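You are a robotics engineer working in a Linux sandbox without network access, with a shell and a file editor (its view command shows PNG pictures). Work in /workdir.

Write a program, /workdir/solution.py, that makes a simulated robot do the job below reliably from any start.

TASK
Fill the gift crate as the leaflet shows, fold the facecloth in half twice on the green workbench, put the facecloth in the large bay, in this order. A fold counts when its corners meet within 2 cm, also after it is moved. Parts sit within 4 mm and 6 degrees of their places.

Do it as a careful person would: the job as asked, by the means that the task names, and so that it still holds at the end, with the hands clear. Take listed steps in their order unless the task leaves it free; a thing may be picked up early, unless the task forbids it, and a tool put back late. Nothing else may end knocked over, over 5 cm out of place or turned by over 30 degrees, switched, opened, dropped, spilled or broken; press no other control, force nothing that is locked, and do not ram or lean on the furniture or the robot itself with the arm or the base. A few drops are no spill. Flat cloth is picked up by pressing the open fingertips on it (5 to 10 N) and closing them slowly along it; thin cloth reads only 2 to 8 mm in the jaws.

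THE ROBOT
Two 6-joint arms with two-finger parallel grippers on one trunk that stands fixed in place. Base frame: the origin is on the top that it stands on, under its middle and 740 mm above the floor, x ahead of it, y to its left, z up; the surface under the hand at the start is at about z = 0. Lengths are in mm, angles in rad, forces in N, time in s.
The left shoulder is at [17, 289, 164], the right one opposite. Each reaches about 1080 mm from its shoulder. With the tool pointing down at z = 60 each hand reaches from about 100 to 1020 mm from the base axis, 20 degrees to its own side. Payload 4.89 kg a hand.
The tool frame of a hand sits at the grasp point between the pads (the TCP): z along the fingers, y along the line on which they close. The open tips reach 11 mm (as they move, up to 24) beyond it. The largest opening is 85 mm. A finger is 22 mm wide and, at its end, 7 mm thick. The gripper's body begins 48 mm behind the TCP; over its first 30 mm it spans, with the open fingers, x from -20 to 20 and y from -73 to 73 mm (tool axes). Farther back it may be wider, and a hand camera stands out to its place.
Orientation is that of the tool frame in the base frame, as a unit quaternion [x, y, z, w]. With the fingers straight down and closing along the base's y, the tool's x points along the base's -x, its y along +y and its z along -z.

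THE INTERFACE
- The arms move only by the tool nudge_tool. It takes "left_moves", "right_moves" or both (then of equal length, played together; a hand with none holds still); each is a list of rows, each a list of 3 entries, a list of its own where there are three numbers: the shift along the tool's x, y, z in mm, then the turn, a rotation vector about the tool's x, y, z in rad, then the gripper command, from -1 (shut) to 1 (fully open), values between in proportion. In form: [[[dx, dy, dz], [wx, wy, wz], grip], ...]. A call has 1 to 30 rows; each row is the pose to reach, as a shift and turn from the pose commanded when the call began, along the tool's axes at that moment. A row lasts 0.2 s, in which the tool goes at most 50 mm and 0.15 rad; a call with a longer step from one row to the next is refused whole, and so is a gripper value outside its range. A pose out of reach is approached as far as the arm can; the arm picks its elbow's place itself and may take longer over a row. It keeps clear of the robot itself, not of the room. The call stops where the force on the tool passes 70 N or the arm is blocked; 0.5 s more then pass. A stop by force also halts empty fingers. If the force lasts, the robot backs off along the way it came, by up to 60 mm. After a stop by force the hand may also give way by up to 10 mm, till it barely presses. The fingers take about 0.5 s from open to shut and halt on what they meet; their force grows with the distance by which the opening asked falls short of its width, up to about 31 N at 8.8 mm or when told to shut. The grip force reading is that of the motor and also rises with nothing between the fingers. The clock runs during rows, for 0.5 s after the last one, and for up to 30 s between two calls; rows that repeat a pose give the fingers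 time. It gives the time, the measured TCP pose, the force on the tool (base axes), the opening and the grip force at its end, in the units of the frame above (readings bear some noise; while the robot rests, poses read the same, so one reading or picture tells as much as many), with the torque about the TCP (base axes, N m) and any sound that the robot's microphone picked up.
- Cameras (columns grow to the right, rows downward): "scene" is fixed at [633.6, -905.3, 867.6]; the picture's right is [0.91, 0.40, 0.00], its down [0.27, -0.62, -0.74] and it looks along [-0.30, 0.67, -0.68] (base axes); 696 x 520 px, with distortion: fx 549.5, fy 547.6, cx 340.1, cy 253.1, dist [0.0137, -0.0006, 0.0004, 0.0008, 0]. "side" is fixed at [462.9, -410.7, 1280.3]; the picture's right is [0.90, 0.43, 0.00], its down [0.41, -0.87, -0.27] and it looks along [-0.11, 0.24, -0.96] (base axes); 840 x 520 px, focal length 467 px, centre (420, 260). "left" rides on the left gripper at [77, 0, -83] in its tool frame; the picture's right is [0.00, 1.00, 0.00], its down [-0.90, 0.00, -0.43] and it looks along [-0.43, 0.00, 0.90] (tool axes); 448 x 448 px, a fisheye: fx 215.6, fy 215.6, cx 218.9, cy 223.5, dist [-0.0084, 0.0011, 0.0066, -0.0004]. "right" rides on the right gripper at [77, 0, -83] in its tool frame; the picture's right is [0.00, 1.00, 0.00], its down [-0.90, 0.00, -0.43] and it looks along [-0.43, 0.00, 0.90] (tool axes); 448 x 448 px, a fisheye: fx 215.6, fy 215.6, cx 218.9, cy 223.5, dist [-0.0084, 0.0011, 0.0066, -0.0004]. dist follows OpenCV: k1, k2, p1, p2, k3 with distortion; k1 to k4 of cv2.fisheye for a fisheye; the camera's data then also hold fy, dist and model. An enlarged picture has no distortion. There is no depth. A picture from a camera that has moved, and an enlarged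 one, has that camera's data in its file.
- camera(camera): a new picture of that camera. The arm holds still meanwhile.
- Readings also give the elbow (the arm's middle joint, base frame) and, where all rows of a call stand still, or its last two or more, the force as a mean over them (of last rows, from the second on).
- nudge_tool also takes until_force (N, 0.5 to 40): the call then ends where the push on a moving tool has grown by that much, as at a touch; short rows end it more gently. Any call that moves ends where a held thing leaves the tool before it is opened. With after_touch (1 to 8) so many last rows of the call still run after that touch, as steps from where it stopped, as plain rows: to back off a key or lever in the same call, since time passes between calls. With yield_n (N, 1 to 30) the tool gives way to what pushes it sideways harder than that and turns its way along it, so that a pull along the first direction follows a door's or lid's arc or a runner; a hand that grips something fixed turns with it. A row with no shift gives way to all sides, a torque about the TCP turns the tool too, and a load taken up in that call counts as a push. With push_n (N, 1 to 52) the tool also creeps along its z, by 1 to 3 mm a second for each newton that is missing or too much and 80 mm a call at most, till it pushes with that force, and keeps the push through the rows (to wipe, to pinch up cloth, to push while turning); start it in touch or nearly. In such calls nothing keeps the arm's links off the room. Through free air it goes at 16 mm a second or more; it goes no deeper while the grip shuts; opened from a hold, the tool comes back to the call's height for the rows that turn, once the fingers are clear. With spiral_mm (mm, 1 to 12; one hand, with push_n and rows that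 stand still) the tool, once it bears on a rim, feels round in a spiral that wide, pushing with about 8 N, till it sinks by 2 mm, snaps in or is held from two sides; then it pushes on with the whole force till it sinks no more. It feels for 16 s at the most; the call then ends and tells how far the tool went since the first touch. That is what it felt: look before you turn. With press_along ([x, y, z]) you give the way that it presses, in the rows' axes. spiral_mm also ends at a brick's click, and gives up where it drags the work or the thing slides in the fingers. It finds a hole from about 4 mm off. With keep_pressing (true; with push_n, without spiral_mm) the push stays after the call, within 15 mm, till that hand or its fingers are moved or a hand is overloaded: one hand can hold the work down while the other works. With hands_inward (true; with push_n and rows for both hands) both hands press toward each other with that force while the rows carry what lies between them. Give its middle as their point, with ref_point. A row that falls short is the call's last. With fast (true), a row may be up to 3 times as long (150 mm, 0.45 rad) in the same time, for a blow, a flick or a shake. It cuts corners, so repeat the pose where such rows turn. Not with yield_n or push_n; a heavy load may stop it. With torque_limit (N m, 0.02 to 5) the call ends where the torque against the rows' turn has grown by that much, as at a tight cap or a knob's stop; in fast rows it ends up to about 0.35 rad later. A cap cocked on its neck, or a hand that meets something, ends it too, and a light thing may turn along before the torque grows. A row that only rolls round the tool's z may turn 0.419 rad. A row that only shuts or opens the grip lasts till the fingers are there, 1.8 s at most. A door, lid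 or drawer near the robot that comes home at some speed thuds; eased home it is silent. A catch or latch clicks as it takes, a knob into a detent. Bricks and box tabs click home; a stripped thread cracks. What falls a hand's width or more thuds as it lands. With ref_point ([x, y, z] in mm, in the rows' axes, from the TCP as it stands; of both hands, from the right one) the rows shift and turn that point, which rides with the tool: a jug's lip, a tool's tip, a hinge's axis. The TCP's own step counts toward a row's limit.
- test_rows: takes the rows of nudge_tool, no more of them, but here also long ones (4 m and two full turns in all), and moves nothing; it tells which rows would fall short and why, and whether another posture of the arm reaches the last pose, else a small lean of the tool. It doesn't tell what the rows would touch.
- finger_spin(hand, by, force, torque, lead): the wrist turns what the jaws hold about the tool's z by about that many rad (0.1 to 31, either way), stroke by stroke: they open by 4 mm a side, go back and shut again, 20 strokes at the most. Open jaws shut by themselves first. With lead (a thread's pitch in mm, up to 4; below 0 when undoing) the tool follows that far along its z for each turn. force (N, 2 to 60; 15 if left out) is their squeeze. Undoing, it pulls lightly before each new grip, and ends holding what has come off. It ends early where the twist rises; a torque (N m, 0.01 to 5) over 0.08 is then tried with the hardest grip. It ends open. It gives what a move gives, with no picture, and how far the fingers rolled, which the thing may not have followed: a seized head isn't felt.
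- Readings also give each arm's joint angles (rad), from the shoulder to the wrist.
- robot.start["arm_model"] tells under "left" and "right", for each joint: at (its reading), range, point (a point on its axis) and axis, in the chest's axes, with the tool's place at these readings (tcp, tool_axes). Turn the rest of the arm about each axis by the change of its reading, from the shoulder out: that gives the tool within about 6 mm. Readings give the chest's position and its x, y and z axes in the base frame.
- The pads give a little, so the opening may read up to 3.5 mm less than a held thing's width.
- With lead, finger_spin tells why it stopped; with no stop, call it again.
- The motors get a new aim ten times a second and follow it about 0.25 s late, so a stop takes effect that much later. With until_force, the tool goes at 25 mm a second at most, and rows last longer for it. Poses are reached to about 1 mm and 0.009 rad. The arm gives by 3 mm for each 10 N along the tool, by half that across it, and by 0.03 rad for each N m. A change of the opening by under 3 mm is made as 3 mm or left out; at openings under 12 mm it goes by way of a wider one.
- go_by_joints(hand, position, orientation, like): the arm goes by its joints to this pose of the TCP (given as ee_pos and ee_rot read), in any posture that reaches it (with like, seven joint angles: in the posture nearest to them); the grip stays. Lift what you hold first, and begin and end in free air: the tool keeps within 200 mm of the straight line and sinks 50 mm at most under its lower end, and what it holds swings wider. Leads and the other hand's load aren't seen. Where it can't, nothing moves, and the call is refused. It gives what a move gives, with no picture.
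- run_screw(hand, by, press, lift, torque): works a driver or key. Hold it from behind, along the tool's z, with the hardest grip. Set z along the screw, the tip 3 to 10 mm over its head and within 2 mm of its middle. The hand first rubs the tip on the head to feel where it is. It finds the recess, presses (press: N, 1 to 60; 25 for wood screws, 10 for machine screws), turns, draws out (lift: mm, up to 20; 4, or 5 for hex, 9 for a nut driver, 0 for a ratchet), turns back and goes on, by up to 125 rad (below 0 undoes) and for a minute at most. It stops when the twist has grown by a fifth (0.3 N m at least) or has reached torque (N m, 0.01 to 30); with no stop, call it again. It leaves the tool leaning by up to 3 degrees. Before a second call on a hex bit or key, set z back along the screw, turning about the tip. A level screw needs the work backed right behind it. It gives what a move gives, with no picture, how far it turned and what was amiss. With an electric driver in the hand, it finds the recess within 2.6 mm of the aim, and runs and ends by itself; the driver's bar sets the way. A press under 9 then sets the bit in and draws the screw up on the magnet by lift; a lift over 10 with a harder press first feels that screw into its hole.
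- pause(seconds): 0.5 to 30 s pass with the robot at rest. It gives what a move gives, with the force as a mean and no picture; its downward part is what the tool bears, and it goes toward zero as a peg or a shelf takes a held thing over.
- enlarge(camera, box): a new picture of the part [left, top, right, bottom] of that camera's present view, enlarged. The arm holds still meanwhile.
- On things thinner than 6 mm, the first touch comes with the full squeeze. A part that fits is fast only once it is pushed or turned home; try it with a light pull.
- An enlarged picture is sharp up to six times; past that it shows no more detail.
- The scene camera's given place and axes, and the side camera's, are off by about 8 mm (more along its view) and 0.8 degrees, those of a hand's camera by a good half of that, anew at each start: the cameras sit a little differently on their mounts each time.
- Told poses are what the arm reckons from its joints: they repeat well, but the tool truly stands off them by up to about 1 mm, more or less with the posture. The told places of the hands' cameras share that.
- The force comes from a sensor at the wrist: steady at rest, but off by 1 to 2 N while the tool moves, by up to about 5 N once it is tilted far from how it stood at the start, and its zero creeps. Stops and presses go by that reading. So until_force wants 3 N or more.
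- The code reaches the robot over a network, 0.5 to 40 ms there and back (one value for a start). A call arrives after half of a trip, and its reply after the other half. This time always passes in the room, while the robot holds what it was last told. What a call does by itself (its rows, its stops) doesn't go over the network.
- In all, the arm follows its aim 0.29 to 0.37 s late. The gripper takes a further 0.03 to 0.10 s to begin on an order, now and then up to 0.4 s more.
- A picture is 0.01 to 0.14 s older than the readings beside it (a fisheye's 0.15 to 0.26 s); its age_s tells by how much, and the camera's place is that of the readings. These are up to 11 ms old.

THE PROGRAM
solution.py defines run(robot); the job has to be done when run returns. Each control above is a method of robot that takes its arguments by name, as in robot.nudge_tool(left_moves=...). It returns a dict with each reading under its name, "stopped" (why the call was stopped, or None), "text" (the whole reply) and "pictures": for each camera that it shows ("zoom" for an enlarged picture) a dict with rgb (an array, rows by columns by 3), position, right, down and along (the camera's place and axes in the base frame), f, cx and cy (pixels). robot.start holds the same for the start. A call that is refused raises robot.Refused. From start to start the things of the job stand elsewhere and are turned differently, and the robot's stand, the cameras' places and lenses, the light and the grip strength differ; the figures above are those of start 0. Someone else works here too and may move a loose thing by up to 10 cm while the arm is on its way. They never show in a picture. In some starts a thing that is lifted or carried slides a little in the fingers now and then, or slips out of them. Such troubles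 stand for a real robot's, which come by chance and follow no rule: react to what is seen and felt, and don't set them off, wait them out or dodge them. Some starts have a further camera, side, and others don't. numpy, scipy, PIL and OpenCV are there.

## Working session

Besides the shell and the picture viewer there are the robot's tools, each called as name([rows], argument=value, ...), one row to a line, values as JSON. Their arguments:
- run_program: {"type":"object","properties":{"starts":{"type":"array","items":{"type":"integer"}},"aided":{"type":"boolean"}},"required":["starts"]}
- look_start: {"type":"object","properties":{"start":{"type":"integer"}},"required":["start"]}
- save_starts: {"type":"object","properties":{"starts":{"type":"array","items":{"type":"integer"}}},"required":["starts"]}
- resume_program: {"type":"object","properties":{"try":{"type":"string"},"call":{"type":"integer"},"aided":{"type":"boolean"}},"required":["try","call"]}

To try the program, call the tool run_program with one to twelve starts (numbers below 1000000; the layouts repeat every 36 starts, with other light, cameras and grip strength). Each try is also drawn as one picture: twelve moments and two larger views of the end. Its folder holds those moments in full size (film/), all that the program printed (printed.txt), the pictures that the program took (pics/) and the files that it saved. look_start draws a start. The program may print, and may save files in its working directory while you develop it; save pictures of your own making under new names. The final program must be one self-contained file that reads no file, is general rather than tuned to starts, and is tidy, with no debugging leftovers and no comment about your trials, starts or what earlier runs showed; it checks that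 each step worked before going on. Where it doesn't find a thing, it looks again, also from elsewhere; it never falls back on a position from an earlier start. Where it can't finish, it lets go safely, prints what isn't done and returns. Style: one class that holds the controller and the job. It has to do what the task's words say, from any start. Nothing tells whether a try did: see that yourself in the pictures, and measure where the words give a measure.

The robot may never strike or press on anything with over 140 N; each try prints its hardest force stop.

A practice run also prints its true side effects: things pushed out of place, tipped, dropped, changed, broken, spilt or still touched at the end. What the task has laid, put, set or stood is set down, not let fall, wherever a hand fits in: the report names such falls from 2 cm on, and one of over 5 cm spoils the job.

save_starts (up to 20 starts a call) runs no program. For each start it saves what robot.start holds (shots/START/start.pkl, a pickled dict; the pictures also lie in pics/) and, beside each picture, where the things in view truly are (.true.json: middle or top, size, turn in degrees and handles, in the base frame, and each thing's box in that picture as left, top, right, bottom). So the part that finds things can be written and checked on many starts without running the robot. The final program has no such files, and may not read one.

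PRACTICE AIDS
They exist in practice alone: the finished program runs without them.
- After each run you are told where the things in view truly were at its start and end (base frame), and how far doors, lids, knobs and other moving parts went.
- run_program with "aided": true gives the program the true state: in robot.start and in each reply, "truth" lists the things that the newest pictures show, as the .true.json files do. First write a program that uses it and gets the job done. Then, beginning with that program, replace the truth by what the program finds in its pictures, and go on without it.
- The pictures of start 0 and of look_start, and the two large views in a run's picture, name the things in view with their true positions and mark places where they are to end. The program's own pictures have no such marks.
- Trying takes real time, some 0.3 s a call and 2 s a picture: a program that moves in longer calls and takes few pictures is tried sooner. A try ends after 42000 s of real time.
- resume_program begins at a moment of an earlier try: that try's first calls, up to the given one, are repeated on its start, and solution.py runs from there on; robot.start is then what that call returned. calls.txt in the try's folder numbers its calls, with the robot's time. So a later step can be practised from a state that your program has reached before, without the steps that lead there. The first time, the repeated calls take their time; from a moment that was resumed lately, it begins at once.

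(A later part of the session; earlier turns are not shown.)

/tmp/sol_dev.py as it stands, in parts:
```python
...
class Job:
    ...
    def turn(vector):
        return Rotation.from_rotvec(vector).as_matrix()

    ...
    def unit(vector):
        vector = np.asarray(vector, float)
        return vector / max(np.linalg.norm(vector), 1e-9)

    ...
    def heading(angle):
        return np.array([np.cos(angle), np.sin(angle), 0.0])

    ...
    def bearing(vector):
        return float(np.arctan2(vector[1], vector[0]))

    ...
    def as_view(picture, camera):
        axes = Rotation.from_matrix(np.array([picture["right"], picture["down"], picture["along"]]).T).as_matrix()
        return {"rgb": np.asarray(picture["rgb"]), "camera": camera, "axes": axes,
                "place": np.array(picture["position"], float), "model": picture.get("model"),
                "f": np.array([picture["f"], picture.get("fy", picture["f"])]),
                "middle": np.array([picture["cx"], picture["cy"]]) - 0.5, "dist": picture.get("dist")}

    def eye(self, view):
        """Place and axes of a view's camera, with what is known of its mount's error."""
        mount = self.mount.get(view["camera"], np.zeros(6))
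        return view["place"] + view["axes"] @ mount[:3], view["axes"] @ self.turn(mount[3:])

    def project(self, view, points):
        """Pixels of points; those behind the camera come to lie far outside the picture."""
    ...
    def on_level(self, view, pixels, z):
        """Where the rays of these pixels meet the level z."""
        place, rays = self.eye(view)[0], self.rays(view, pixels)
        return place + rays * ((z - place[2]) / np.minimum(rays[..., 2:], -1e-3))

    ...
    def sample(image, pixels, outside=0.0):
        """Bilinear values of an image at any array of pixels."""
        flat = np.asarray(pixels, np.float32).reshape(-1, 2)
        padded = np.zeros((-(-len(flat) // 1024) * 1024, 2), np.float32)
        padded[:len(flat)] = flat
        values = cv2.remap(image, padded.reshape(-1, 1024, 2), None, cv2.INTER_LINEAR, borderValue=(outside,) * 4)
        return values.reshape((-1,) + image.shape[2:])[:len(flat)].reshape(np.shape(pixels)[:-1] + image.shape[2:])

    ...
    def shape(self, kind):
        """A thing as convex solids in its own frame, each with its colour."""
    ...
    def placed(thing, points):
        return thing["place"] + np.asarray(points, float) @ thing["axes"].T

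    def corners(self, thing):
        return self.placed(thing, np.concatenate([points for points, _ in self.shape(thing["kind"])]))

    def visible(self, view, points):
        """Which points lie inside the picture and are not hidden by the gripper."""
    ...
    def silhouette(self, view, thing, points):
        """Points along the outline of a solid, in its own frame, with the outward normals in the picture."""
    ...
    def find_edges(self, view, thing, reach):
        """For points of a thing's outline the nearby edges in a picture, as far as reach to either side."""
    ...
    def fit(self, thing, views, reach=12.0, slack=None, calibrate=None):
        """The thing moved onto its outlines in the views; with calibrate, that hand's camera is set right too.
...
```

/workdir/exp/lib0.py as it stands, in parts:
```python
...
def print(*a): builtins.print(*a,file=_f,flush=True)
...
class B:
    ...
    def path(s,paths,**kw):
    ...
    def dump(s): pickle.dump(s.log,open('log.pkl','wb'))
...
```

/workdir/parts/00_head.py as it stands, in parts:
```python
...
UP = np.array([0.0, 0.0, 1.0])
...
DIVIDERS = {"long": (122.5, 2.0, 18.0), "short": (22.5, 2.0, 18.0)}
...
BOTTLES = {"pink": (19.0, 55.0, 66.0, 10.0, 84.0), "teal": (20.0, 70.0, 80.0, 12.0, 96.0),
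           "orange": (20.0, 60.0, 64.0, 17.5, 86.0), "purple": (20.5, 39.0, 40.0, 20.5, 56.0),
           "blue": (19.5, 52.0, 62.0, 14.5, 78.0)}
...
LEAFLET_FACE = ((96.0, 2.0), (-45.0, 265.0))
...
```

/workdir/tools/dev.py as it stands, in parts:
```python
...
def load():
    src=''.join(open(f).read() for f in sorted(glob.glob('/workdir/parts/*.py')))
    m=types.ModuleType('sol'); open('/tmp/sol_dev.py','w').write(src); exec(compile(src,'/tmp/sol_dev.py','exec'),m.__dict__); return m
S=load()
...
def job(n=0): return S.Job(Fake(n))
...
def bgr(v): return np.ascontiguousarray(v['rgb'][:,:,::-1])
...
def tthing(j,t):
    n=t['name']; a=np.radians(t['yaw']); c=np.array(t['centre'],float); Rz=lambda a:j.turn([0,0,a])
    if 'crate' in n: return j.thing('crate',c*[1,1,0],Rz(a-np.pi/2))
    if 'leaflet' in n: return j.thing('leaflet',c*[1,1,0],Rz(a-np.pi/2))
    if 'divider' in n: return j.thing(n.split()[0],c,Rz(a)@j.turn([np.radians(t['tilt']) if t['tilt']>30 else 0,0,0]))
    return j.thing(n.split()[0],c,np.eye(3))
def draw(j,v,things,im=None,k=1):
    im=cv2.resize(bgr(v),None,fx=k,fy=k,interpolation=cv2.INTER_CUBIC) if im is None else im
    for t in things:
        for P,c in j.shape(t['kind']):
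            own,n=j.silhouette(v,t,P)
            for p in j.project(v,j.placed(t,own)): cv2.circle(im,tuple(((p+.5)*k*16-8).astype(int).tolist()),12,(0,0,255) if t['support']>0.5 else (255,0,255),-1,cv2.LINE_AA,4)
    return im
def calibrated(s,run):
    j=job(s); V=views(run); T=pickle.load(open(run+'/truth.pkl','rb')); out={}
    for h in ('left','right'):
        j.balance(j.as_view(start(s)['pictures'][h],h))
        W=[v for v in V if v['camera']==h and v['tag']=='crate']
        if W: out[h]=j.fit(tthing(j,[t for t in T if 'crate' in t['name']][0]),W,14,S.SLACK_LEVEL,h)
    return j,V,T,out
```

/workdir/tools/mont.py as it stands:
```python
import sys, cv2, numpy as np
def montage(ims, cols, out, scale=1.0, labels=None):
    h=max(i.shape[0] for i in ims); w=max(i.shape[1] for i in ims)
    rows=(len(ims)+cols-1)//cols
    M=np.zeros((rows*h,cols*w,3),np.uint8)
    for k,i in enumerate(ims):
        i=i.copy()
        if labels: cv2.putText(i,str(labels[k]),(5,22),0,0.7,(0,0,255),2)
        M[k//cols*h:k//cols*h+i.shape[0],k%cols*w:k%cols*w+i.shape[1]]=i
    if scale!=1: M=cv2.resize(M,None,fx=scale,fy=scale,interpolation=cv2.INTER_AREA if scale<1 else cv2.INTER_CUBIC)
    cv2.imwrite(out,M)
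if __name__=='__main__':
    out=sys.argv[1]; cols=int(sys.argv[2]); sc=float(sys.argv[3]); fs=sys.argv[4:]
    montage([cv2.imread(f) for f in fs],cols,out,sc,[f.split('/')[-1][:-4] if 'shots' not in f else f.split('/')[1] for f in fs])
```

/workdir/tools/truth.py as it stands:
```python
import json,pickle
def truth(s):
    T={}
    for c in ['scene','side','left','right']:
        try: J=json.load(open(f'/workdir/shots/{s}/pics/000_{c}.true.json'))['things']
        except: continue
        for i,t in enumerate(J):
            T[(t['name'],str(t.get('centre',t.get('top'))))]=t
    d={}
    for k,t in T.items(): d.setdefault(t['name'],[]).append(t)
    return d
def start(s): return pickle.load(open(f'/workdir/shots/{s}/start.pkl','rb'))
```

View /workdir/view/a.png

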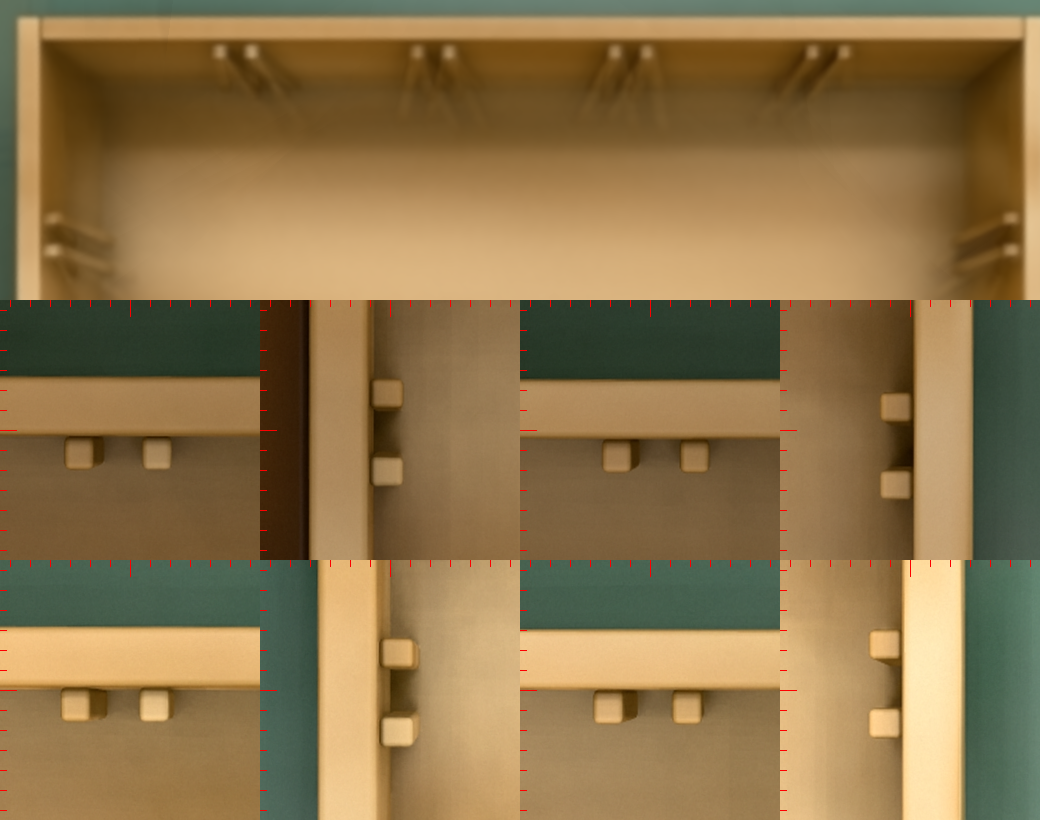

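```bash
cd /workdir
cat > parts/27_find.py <<'EOF'

    # ------------------------------------------------------------------ finding things

    def evidence(self, views, points, colour):
        """How well points match a colour, as a mean over the views; nan where none shows them."""
        total, count = 0.0, 0.0
        for view in views:
            seen = self.visible(view, points)
            total = total + seen * self.sample(self.shade(view, colour), self.project(view, points))
            count = count + seen
        return np.where(count > 0, total / np.maximum(count, 1), np.nan)

    def search_level(self, kind, views, region, probes):
        """The best level pose of a large thing, by probes (points, colour, weight) on and around it."""
        places = np.array(list(itertools.product(np.arange(*region[0], 16.0), np.arange(*region[1], 16.0), [0.0])))
        found = []
        for yaw in np.arange(-0.6, 0.61, 0.1):
            axes = self.turn(UP * yaw)
            scores = sum(weight * np.nan_to_num(self.evidence(views, places[:, None] + points @ axes.T, colour), nan=0.4).mean(axis=1)
                         for points, colour, weight in probes)
            found.append((scores.max(), self.thing(kind, places[scores.argmax()], axes)))
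        found.sort(key=lambda entry: -entry[0])
        return max((self.fit(thing, views, 24.0, SLACK_COARSE) for _, thing in found[:3]), key=lambda thing: thing["support"])

    def find_crate(self, views):
        ring = np.array([[x, y, 0.0] for x in np.linspace(-1, 1, 5) for y in np.linspace(-1, 1, 5) if max(abs(x), abs(y)) == 1])
        probes = [(ring * 113.0 + UP * 40.0, "wood", 1.0), (ring * 60.0, "wood", 0.5), (ring * 145.0 + UP * 30.0, "wood", -1.0)]
        return self.search_level("crate", views, ((330.0, 720.0), (-330.0, 260.0)), probes)

    def find_leaflet(self, views):
        (front, _), (back, top) = LEAFLET_FACE
        across, rise = np.linspace(-195.0, 195.0, 9), np.linspace(0.03, 0.95, 5)

        def face(spots):
            return np.array([[front + (back - front) * share, y, top * share] for y, share in spots])

        inside = face([(y, share) for y in across for share in rise[[0, -1]]] + [(y, share) for y in across[[0, -1]] for share in rise])
        beside = face([(y, share) for y in (-230.0, 230.0) for share in rise / 2])
        before = np.array([[front + 14.0, y, 0.0] for y in across])
        probes = [(inside, "white", 1.0), (inside, "bench", -1.0), (beside, "bench", 0.7), (before, "bench", 0.7)]
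        return self.search_level("leaflet", views, ((60.0, 400.0), (-330.0, 260.0)), probes)

    def blobs(self, view, colour, least, most):
        """Patches of a colour over the bench, of an area between these: their pixels, the largest first."""
        mask = cv2.morphologyEx((self.shade(view, colour) > 0.5).astype(np.uint8), cv2.MORPH_CLOSE, np.ones((3, 3)))
        count, labels, stats, _ = cv2.connectedComponentsWithStats(mask)
        found = []
        for label in sorted(range(1, count), key=lambda label: -stats[label, 4])[:12]:
            pixels = np.argwhere(labels == label)[:, ::-1]
            point = self.on_level(view, pixels.mean(axis=0), 25.0)
            area = len(pixels) * ((point - self.eye(view)[0]) @ view["axes"][:, 2] / view["f"][0])**2
            if least < area < most and 80.0 < point[0] < 860.0 and abs(point[1]) < 780.0:
                found.append(pixels)
        return found

    def overlap(self, thing, views):
        """How well a thing's colours fill its outlines and stop at them, from -1 to 1."""
        inside, around = [], []
        for view in views:
            for points, colour in self.shape(thing["kind"]):
                middle = points.mean(axis=0)
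                own, normals = self.silhouette(view, thing, points)
                own, normals = (values[self.visible(view, self.placed(thing, own))] for values in (own, normals))
                if len(own):
                    shade = self.shade(view, colour)
                    inside.append(self.sample(shade, self.project(view, self.placed(thing, middle + 0.7 * (own - middle)))))
                    if colour != "white":
                        around.append(self.sample(shade, self.project(view, self.placed(thing, own)) + 4.0 * normals))
        if not around:
            return -1.0
        return float(np.concatenate(inside).mean() - np.concatenate(around).mean())

    def bottle_guesses(self, kind, point_at):
        radius, shoulder, _, _, height = BOTTLES[kind]
        guesses = [self.thing(kind, point_at(shoulder / 2 + base) * [1, 1, 0] + UP * (height / 2 + 3.0), np.eye(3))
                   for base in (-10.0, 0.0, 10.0, 20.0)]
        for yaw in np.arange(0.0, 2 * np.pi, np.pi / 8):
            axes = self.turn(UP * yaw) @ self.turn([0.0, np.pi / 2, 0.0])
            guesses.append(self.thing(kind, point_at(radius + 3.0) + axes[:, 2] * (height - shoulder) * 0.4, axes))
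        return guesses

    def find_bottle(self, kind, views):
        """The bottle of a colour, standing or lying; its support tells how sure that is."""
        guesses = [guess for view in views for pixels in self.blobs(view, kind, 150.0, 9000.0)[:3]
                   for guess in self.bottle_guesses(kind, lambda z: self.on_level(view, pixels.mean(axis=0), z))]
        guesses.sort(key=lambda guess: -self.overlap(guess, views))
        fits = [self.fit(guess, views, 12.0) for guess in guesses[:6]]
        return max(fits, key=lambda thing: thing["support"] + self.overlap(thing, views), default=None)

    def divider_guesses(self, views):
        """Standing and lying dividers wherever the views agree on something brown."""
        grid = np.stack(np.meshgrid(np.arange(100.0, 820.0, 2.5), np.arange(-720.0, 300.0, 2.5), [0.0], indexing="ij"), axis=-1)[:, :, 0]
        maps = [np.nan_to_num(self.evidence(views, grid + UP * z, "brown")) for z in (6.0, 18.0, 25.0, 32.0)]
        guesses = []
        for footprint, height, tilt in ((np.mean(maps[1:], axis=0), 22.0, 0.0), (maps[0], 7.0, np.pi / 2)):
            for threshold in (0.4, 0.7):
                labels, count = ndimage.label(ndimage.gaussian_filter(footprint, 0.7) > threshold, np.ones((3, 3)))
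                for label in range(1, count + 1):
                    points = grid[labels == label, :2].astype(np.float32)
                    if len(points) < 10:
                        continue
                    middle, sides, angle = cv2.minAreaRect(points)
                    yaw = np.radians(angle) + (np.pi / 2 if sides[1] > sides[0] else 0.0)
                    if 25.0 < max(sides) < 300.0 and min(sides) < 70.0 and (min(sides) > 20.0 or not tilt):
                        kind = "long" if max(sides) > 100.0 else "short"
                        spare = max(DIVIDERS[kind][0] - max(sides) / 2 - 10.0, 0.0)
                        for slide, swing in itertools.product({-spare, 0.0, spare}, {0.0, tilt * (kind == "short")}):
                            guesses.append(self.thing(kind, np.r_[middle, height] + slide * self.heading(yaw),
                                                      self.turn(UP * (yaw + swing)) @ self.turn([tilt, 0.0, 0.0])))
        return guesses

    def find_dividers(self, views):
        """All dividers that the views show, the surest first."""
        fits = [self.fit(guess, views, 9.0) for guess in self.divider_guesses(views) if self.overlap(guess, views) > 0.1]
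        found = []
        for thing in sorted(fits, key=lambda thing: -thing["support"] - self.overlap(thing, views) - 0.3 * (thing["kind"] == "long")):
            if thing["support"] > 0.4 and not any(self.inside(other, thing["place"], 10.0) for other in found):
                found.append(thing)
        return found

    def inside(self, thing, point, margin):
        own = np.concatenate([points for points, _ in self.shape(thing["kind"])])
        local = (point - thing["place"]) @ thing["axes"]
        return bool(np.all((local > own.min(axis=0) - margin) & (local < own.max(axis=0) + margin)))
EOF
sed -i 's/^SLACK_LEVEL = .*/&\nSLACK_COARSE = (30.0, 30.0, 5.0, 0.01, 0.01, 0.3)/' parts/00_head.py
cd tools && cat > t_find.py <<'EOF'
from dev import *
import time
ims=[]; store=[]
for s in (9,11,12,29,34,35,0):
    j,V,T,out=calibrated(s,f'/workdir/runs/008_start{s}'); t0=time.time()
    m=j.mount['left']; j.mount['left']=np.zeros(6)
    W=[v for v in V if v['tag']=='over']
    c=j.find_crate(W[:1]); l=j.find_leaflet(W[:1]); j.mount['left']=m
    res=[c,l]; W2=[v for v in V if v['tag'] in('over','leaflet')]; l2=j.fit(l,W2,12,S.SLACK_COARSE)
    for f,n in ((c,'crate'),(l,'leaflet'),(l2,'leaflet')):
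        t=tthing(j,[t for t in T if n in t['name']][0]); print(s,n,(f['place']-t['place']).round(1),'%.1f %.2f'%(np.degrees(j.bearing(f['axes'][:,0])-j.bearing(t['axes'][:,0])),f['support']),end=' | ')
    print('%.1f'%(time.time()-t0)); ims.append(draw(j,W[0],res)); t0=time.time()
    if s==0: continue
    W=[v for v in V if v['tag']=='parts']
    if s in (11,12): W+=[v for v in V if v['tag'] in('long divider',)]
    F=[j.find_bottle(k,W) for k in S.BOTTLES]+j.find_dividers(W)
    for f in F:
        tt=min([t for t in T if t['name'].startswith(f['kind'])],key=lambda t:np.linalg.norm(f['place']-t['centre']))
        print('   ',f['kind'],(f['place']-tt['centre']).round(1),'tilt %.0f/%d sup %.2f ov %.2f'%(np.degrees(np.arccos(abs(f['axes'][2,2]))),tt['tilt'],f['support'],j.overlap(f,W)),end=';')
        if f['kind'] in S.BOTTLES: store.append((s,f,W+[v for v in V if v['tag'].startswith(f['kind'])],dict(j.mount),dict(j.gain)))
    print('%.1f'%(time.time()-t0)); ims+=[draw(j,v,F) for v in W[-3:-1]]
pickle.dump(store,open('/tmp/bottles.pkl','wb'))
montage(ims[:18],6,'/workdir/view/a.png',0.7)
EOF
python3 t_find.py
```

```text
9 crate [-6.5  2.9 -1.3] 0.3 0.97 | 9 leaflet [-7.1  1.7  0.5] 0.6 0.75 | 9 leaflet [-10.8   6.4  -3.5] 1.3 0.67 | 2.5
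    pink [-0.3 -1.9 -9.7] tilt 1/0 sup 0.89 ov 0.87;    teal [ 3.1 -0.6  1.9] tilt 1/0 sup 0.90 ov 0.81;    orange [ 1.5 -0.6 -3.2] tilt 1/0 sup 0.77 ov 0.74;    purple [-4.9  6.7  5.6] tilt 86/0 sup 0.37 ov 0.55;    blue [ 0.3  0.5 -2.9] tilt 0/0 sup 0.98 ov 0.72;    long [-0.6  0.1 -0.9] tilt 76/72 sup 0.84 ov 1.00;    short [ 0.3  0.3 -0.5] tilt 1/0 sup 0.96 ov 1.00;    short [ 0.5 -0.2  0.4] tilt 1/0 sup 0.95 ov 0.99;    short [ 1.  -1.1  1.8] tilt 1/0 sup 0.91 ov 1.00;    short [ 1.2  1.8 -3. ] tilt 0/0 sup 0.80 ov 0.99;    short [ -14.3 -214.6  -15.4] tilt 12/0 sup 0.40 ov 0.42;8.7
11 crate [ 0.7 -3.7 -2.1] 0.0 0.88 | 11 leaflet [ 1.9 -3.4  0.3] -0.2 0.59 | 11 leaflet [ 1.3 -2.8  1.9] -1.7 0.60 | 2.5
    pink [-5.3  0.6  3.2] tilt 4/0 sup 0.89 ov 0.93;    teal [ 0.2 -0.1  3.2] tilt 88/90 sup 0.94 ov 0.69;    orange [-0.7 -3.2 -3.5] tilt 87/90 sup 0.92 ov 0.78;    purple [ 0.  -3.6 -3.4] tilt 1/0 sup 0.92 ov 0.43;    blue [-1.6 -0.2  2.1] tilt 0/0 sup 0.95 ov 0.80;    long [-0.8 -1.4 -0.3] tilt 1/0 sup 0.76 ov 0.94;    short [-0.8 -1.2  1.4] tilt 0/0 sup 0.98 ov 1.00;    short [-2.8 -0.2  4.5] tilt 1/0 sup 0.82 ov 1.00;    short [-0.9 -1.7 -0.7] tilt 1/0 sup 0.82 ov 1.00;    short [-2.  -0.7  3.4] tilt 1/0 sup 0.82 ov 0.99;    short [ 11.4  -0.6 -18.9] tilt 61/0 sup 0.58 ov 0.88;11.7
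12 crate [-2.9  1.3 -3.8] 0.4 0.78 | 12 leaflet [-2.9  4.8 -0.7] -0.9 0.77 | 12 leaflet [-4.9  1.7  0.3] -0.2 0.71 | 2.5
    pink [-0.2  0.4 -4.3] tilt 0/0 sup 0.85 ov 0.92;    teal [ 0.1 -0.4 -1.3] tilt 0/0 sup 0.91 ov 0.89;    orange [ 0.4 -2.3 -2.8] tilt 2/0 sup 0.81 ov 0.81;    purple [-1.6 -0.8 -5.1] tilt 2/0 sup 0.89 ov 0.64;    blue [ 2.5 -1.8 -6.8] tilt 1/0 sup 0.99 ov 0.81;    short [ 1.  -0.4 -3.8] tilt 0/0 sup 0.97 ov 1.00;    short [ 0.4 -0.2 -2.4] tilt 1/0 sup 0.96 ov 0.99;    short [ 0.4 -0.8 -0.7] tilt 0/0 sup 0.91 ov 0.96;    short [ 0.8 -0.6  0.7] tilt 2/0 sup 0.88 ov 0.93;    long [ 0.8 -1.1 -0.8] tilt 1/0 sup 0.72 ov 0.63;10.9
29 crate [-3.  -6.8  0.8] 0.2 0.83 | 29 leaflet [-2.5 -1.8  4.1] -0.3 0.76 | 29 leaflet [-2.  -0.2  1.2] 0.8 0.65 | 2.5
    pink [ 0.9 -4.6 -3. ] tilt 1/0 sup 0.80 ov 0.82;    teal [ 1.6 -3.2  2.7] tilt 90/90 sup 0.85 ov 0.80;    orange [ 1.8 -2.   6.1] tilt 1/0 sup 0.85 ov 0.78;    purple [24.6 -7.7 -6.6] tilt 90/14 sup 0.19 ov 0.57;    blue [ 1.1 -1.4  0.8] tilt 1/0 sup 0.86 ov 0.67;    short [ 1.7 -0.8 -4.5] tilt 2/0 sup 0.80 ov 0.84;    long [-0.2 -1.5 -0.8] tilt 2/0 sup 0.61 ov 0.73;    short [ 0.1 -1.2  0.8] tilt 1/0 sup 0.62 ov 0.99;    short [ 0.8 -0.5  0.2] tilt 0/0 sup 0.74 ov 0.84;    short [-0.1 -1.   3.1] tilt 3/0 sup 0.67 ov 0.91;    short [ 16.5   0.7 -17.4] tilt 78/0 sup 0.53 ov 0.62;    short [ 16.3   0.7 -20.4] tilt 72/0 sup 0.55 ov 0.47;8.8
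34 crate [ 1.1 -2.   0.6] 0.5 0.97 | 34 leaflet [-0.8 -0.3  5.6] 0.0 0.64 | 34 leaflet [ 0.5 -0.7  0.7] 0.4 0.74 | 2.6
    pink [ 1.7 -1.3 -7.9] tilt 0/0 sup 0.87 ov 0.91;    teal [-0.7 -0.9  0.2] tilt 0/0 sup 0.93 ov 0.85;    orange [-0.2 -1.6 -0.7] tilt 0/0 sup 0.87 ov 0.80;    purple [-1.2 -0.8  1.1] tilt 2/0 sup 0.92 ov 0.54;    blue [-1.  -1.5  0.8] tilt 1/0 sup 0.93 ov 0.65;    short [-1.2 -1.5  4.6] tilt 2/0 sup 0.97 ov 0.99;    short [-1.  -1.6  3.5] tilt 0/0 sup 0.93 ov 0.99;    short [-1.5 -1.3  1.9] tilt 1/0 sup 0.96 ov 0.96;    long [-1.  -1.4  1. ] tilt 3/3 sup 0.78 ov 0.76;    short [-1.4 -1.5  2.2] tilt 0/0 sup 0.88 ov 0.97;    short [ 12.6   4.5 -18.4] tilt 71/0 sup 0.55 ov 0.64;8.6
35 crate [-7.1 -2.4  5.4] 0.4 0.97 | 35 leaflet [-8.3 -2.3  6.9] 0.7 0.77 | 35 leaflet [-6.8  1.9  0.3] 0.0 0.74 | 2.5
    pink [-2.3 -5.9 -3.9] tilt 1/0 sup 0.78 ov 0.92;    teal [-0.3 -4.4 -1.2] tilt 0/0 sup 0.89 ov 0.86;    orange [-2.  -4.5 -3.9] tilt 86/90 sup 0.87 ov 0.81;    purple [-5.5 -3.3  1. ] tilt 89/0 sup 0.27 ov 0.48;    blue [-1.3 -4.2 -1.8] tilt 1/0 sup 0.94 ov 0.72;    short [-2.6 -4.8 -4.2] tilt 1/0 sup 0.96 ov 0.99;    long [-3.5 -5.4  0.2] tilt 4/4 sup 0.81 ov 0.79;    short [-1.8 -4.3 -3. ] tilt 3/0 sup 0.89 ov 0.99;    short [-0.6 -4.5 -2.5] tilt 3/0 sup 0.84 ov 0.89;    short [ 0.3 -3.6 -5.9] tilt 2/0 sup 0.77 ov 0.93;    short [  -4.1 -379.8   -2.8] tilt 5/0 sup 0.43 ov 0.59;9.0
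0 crate [ 4.  10.9 -5.3] -0.7 0.76 | 0 leaflet [ 9.5 20.9 -0.6] 0.1 0.63 | 0 leaflet [ 5.6 15.6  3.3] 0.0 0.41 | 2.5
```

```bash
cd /workdir/tools && cat > t_dims.py <<'EOF'
from dev import *
ims=[]
runs={s:calibrated(s,f'/workdir/runs/008_start{s}') for s in (9,11,12,29,34,35)}
store=pickle.load(open('/tmp/bottles.pkl','rb'))
for kind in S.BOTTLES:
    items=[]
    for s,f,W,m,g in store:
        if f['kind']!=kind: continue
        j,V,T,_=runs[s]; t=[t for t in T if t['name'].startswith(kind)][0]
        if f['support']<0.6: f=tthing(j,t)
        W=[v for v in V if v['tag'] in ('parts','long divider') or v['tag'].startswith(kind) or v['tag'] in ('short divider',)]
        W=[v for v in W if j.visible(v,f['place'])]
        items.append([j,j.fit(f,W,8),W,t])
    def cost(refit=True):
        tot=0
        for it in items:
            j,f,W,t=it
            for v in W:
                g=j.fit(f,[v],1.3,(2,2,2,.02,.02,.02)) ; e=j.find_edges(v,g,2.0)
                if e: tot+=np.mean(e['weights']*np.exp(-(e['shifts']*e['scale']/0.6)**2))
        return tot
    d=list(S.BOTTLES[kind]); best=cost()
    for step in (3,2,1,0.5):
        for i in (1,2,3):
            for sg in (1,-1):
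                while True:
                    e=list(d); e[i]+=sg*step*(0.5 if i==3 else 1); S.BOTTLES[kind]=tuple(e)
                    c=cost() if e[1]<e[2] else 0
                    if c>best: best=c; d=e
                    else: break
        S.BOTTLES[kind]=tuple(d)
        for it in items: it[1]=it[0].fit(it[1],it[2],4)
    print(kind,d,[round(it[1]['place'][2]-it[3]['centre'][2],1) for it in items],[round(it[1]['support'],2) for it in items],flush=True)
    c=[]
    for j,f,W,t in items:
        for v in W:
            P=j.project(v,j.corners(f)); w=np.ptp(P,axis=0).max(); side=1-abs(j.unit(f['place']-v['place'])@f['axes'][:,2])
            if j.visible(v,j.corners(f)).all(): c.append((w*side,j,f,v,P,w))
    for _,j,f,v,P,w in sorted(c,key=lambda x:-x[0])[:2]:
        im=draw(j,v,[j.fit(f,[v],2)],k=3); m=(P.min(0)+P.max(0))/2*3
        ims.append(cv2.resize(cv2.getRectSubPix(im,(int(w*3.6),int(w*3.6)),tuple(m.tolist())),(280,280)))
montage(ims[::2]+ims[1::2],5,'/workdir/view/a.png')
EOF
timeout 570 python3 t_dims.py
```

```text
pink [19.0, 53.0, 63.0, 10.0, 84.0] [np.float64(-7.9), np.float64(1.2), np.float64(-11.8), np.float64(-3.8), np.float64(0.4), np.float64(-8.1)] [np.float64(0.93), np.float64(0.89), np.float64(0.88), np.float64(0.79), np.float64(0.8), np.float64(0.75)]
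teal [20.0, 70.0, 80.0, 11.75, 96.0] [np.float64(0.7), np.float64(2.6), np.float64(3.9), np.float64(-1.0), np.float64(1.0), np.float64(-1.4)] [np.float64(0.75), np.float64(0.94), np.float64(0.89), np.float64(0.89), np.float64(0.87), np.float64(0.78)]
orange [20.0, 59.0, 65.0, 16.5, 86.0] [np.float64(-2.0), np.float64(-2.5), np.float64(22.2), np.float64(14.1), np.float64(2.1), np.float64(-1.2)] [np.float64(0.87), np.float64(0.93), np.float64(0.31), np.float64(0.89), np.float64(0.81), np.float64(0.58)]
purple [20.5, 35.0, 41.0, 20.5, 56.0] [np.float64(-1.6), np.float64(-4.0), np.float64(-6.0), np.float64(0.4), np.float64(0.2), np.float64(2.7)] [np.float64(0.93), np.float64(0.9), np.float64(0.9), np.float64(0.61), np.float64(0.71), np.float64(0.57)]
blue [19.5, 58.0, 63.0, 14.0, 78.0] [np.float64(-2.6), np.float64(2.2), np.float64(1.0), np.float64(1.5), np.float64(0.6), np.float64(-2.8)] [np.float64(0.94), np.float64(0.92), np.float64(0.95), np.float64(0.68), np.float64(0.88), np.float64(0.88)]
```

View /workdir/view/a.png

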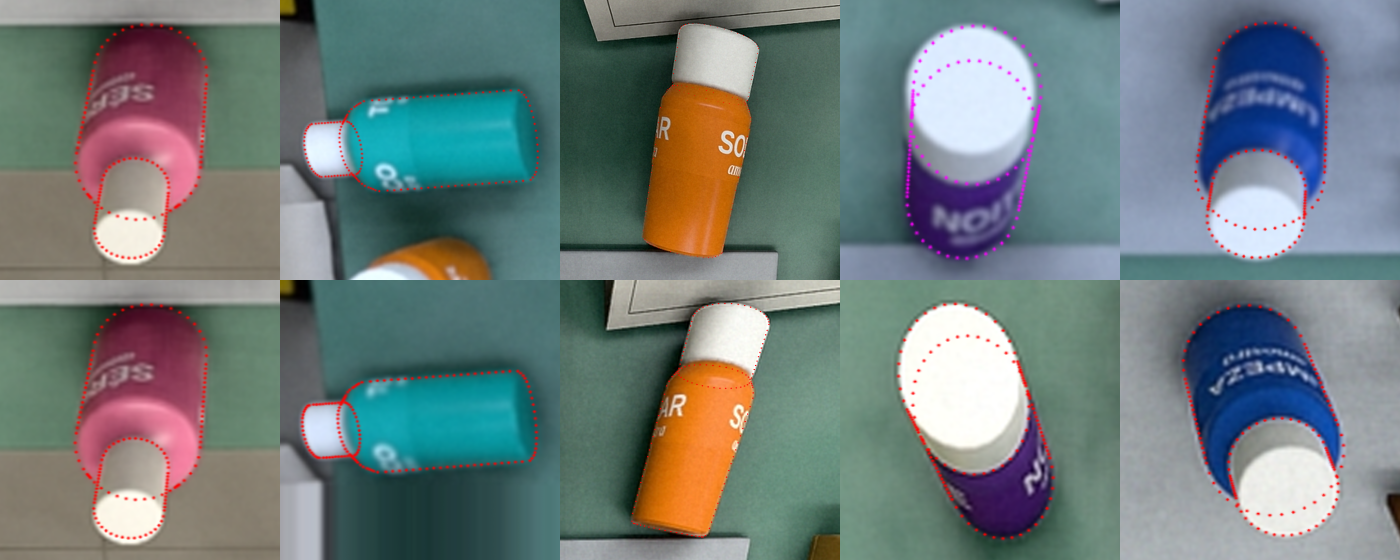

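```bash
cd /workdir && python3 - <<'EOF'
import sys; sys.path.insert(0,'tools')
from dev import *
ims=[]
j=job(0)
for s in (0,2,6,11,14,29):
    st=start(s)
    for c in ('scene','side'):
        if c in st['pictures']:
            v=j.as_view(st['pictures'][c],c); im=bgr(v)
            for p,col in (([0,0,0],(0,0,255)),([0,0,300],(0,0,255)),([0,0,600],(0,0,255))):
                cv2.circle(im,tuple(j.project(v,np.array(p,float)).astype(int).tolist()),5,col,-1)
            ims.append(cv2.resize(im,(520,int(520*im.shape[0]/im.shape[1]))))
montage(ims[:9],3,'view/a.png',0.9)
EOF
```

```text
(no output)
```

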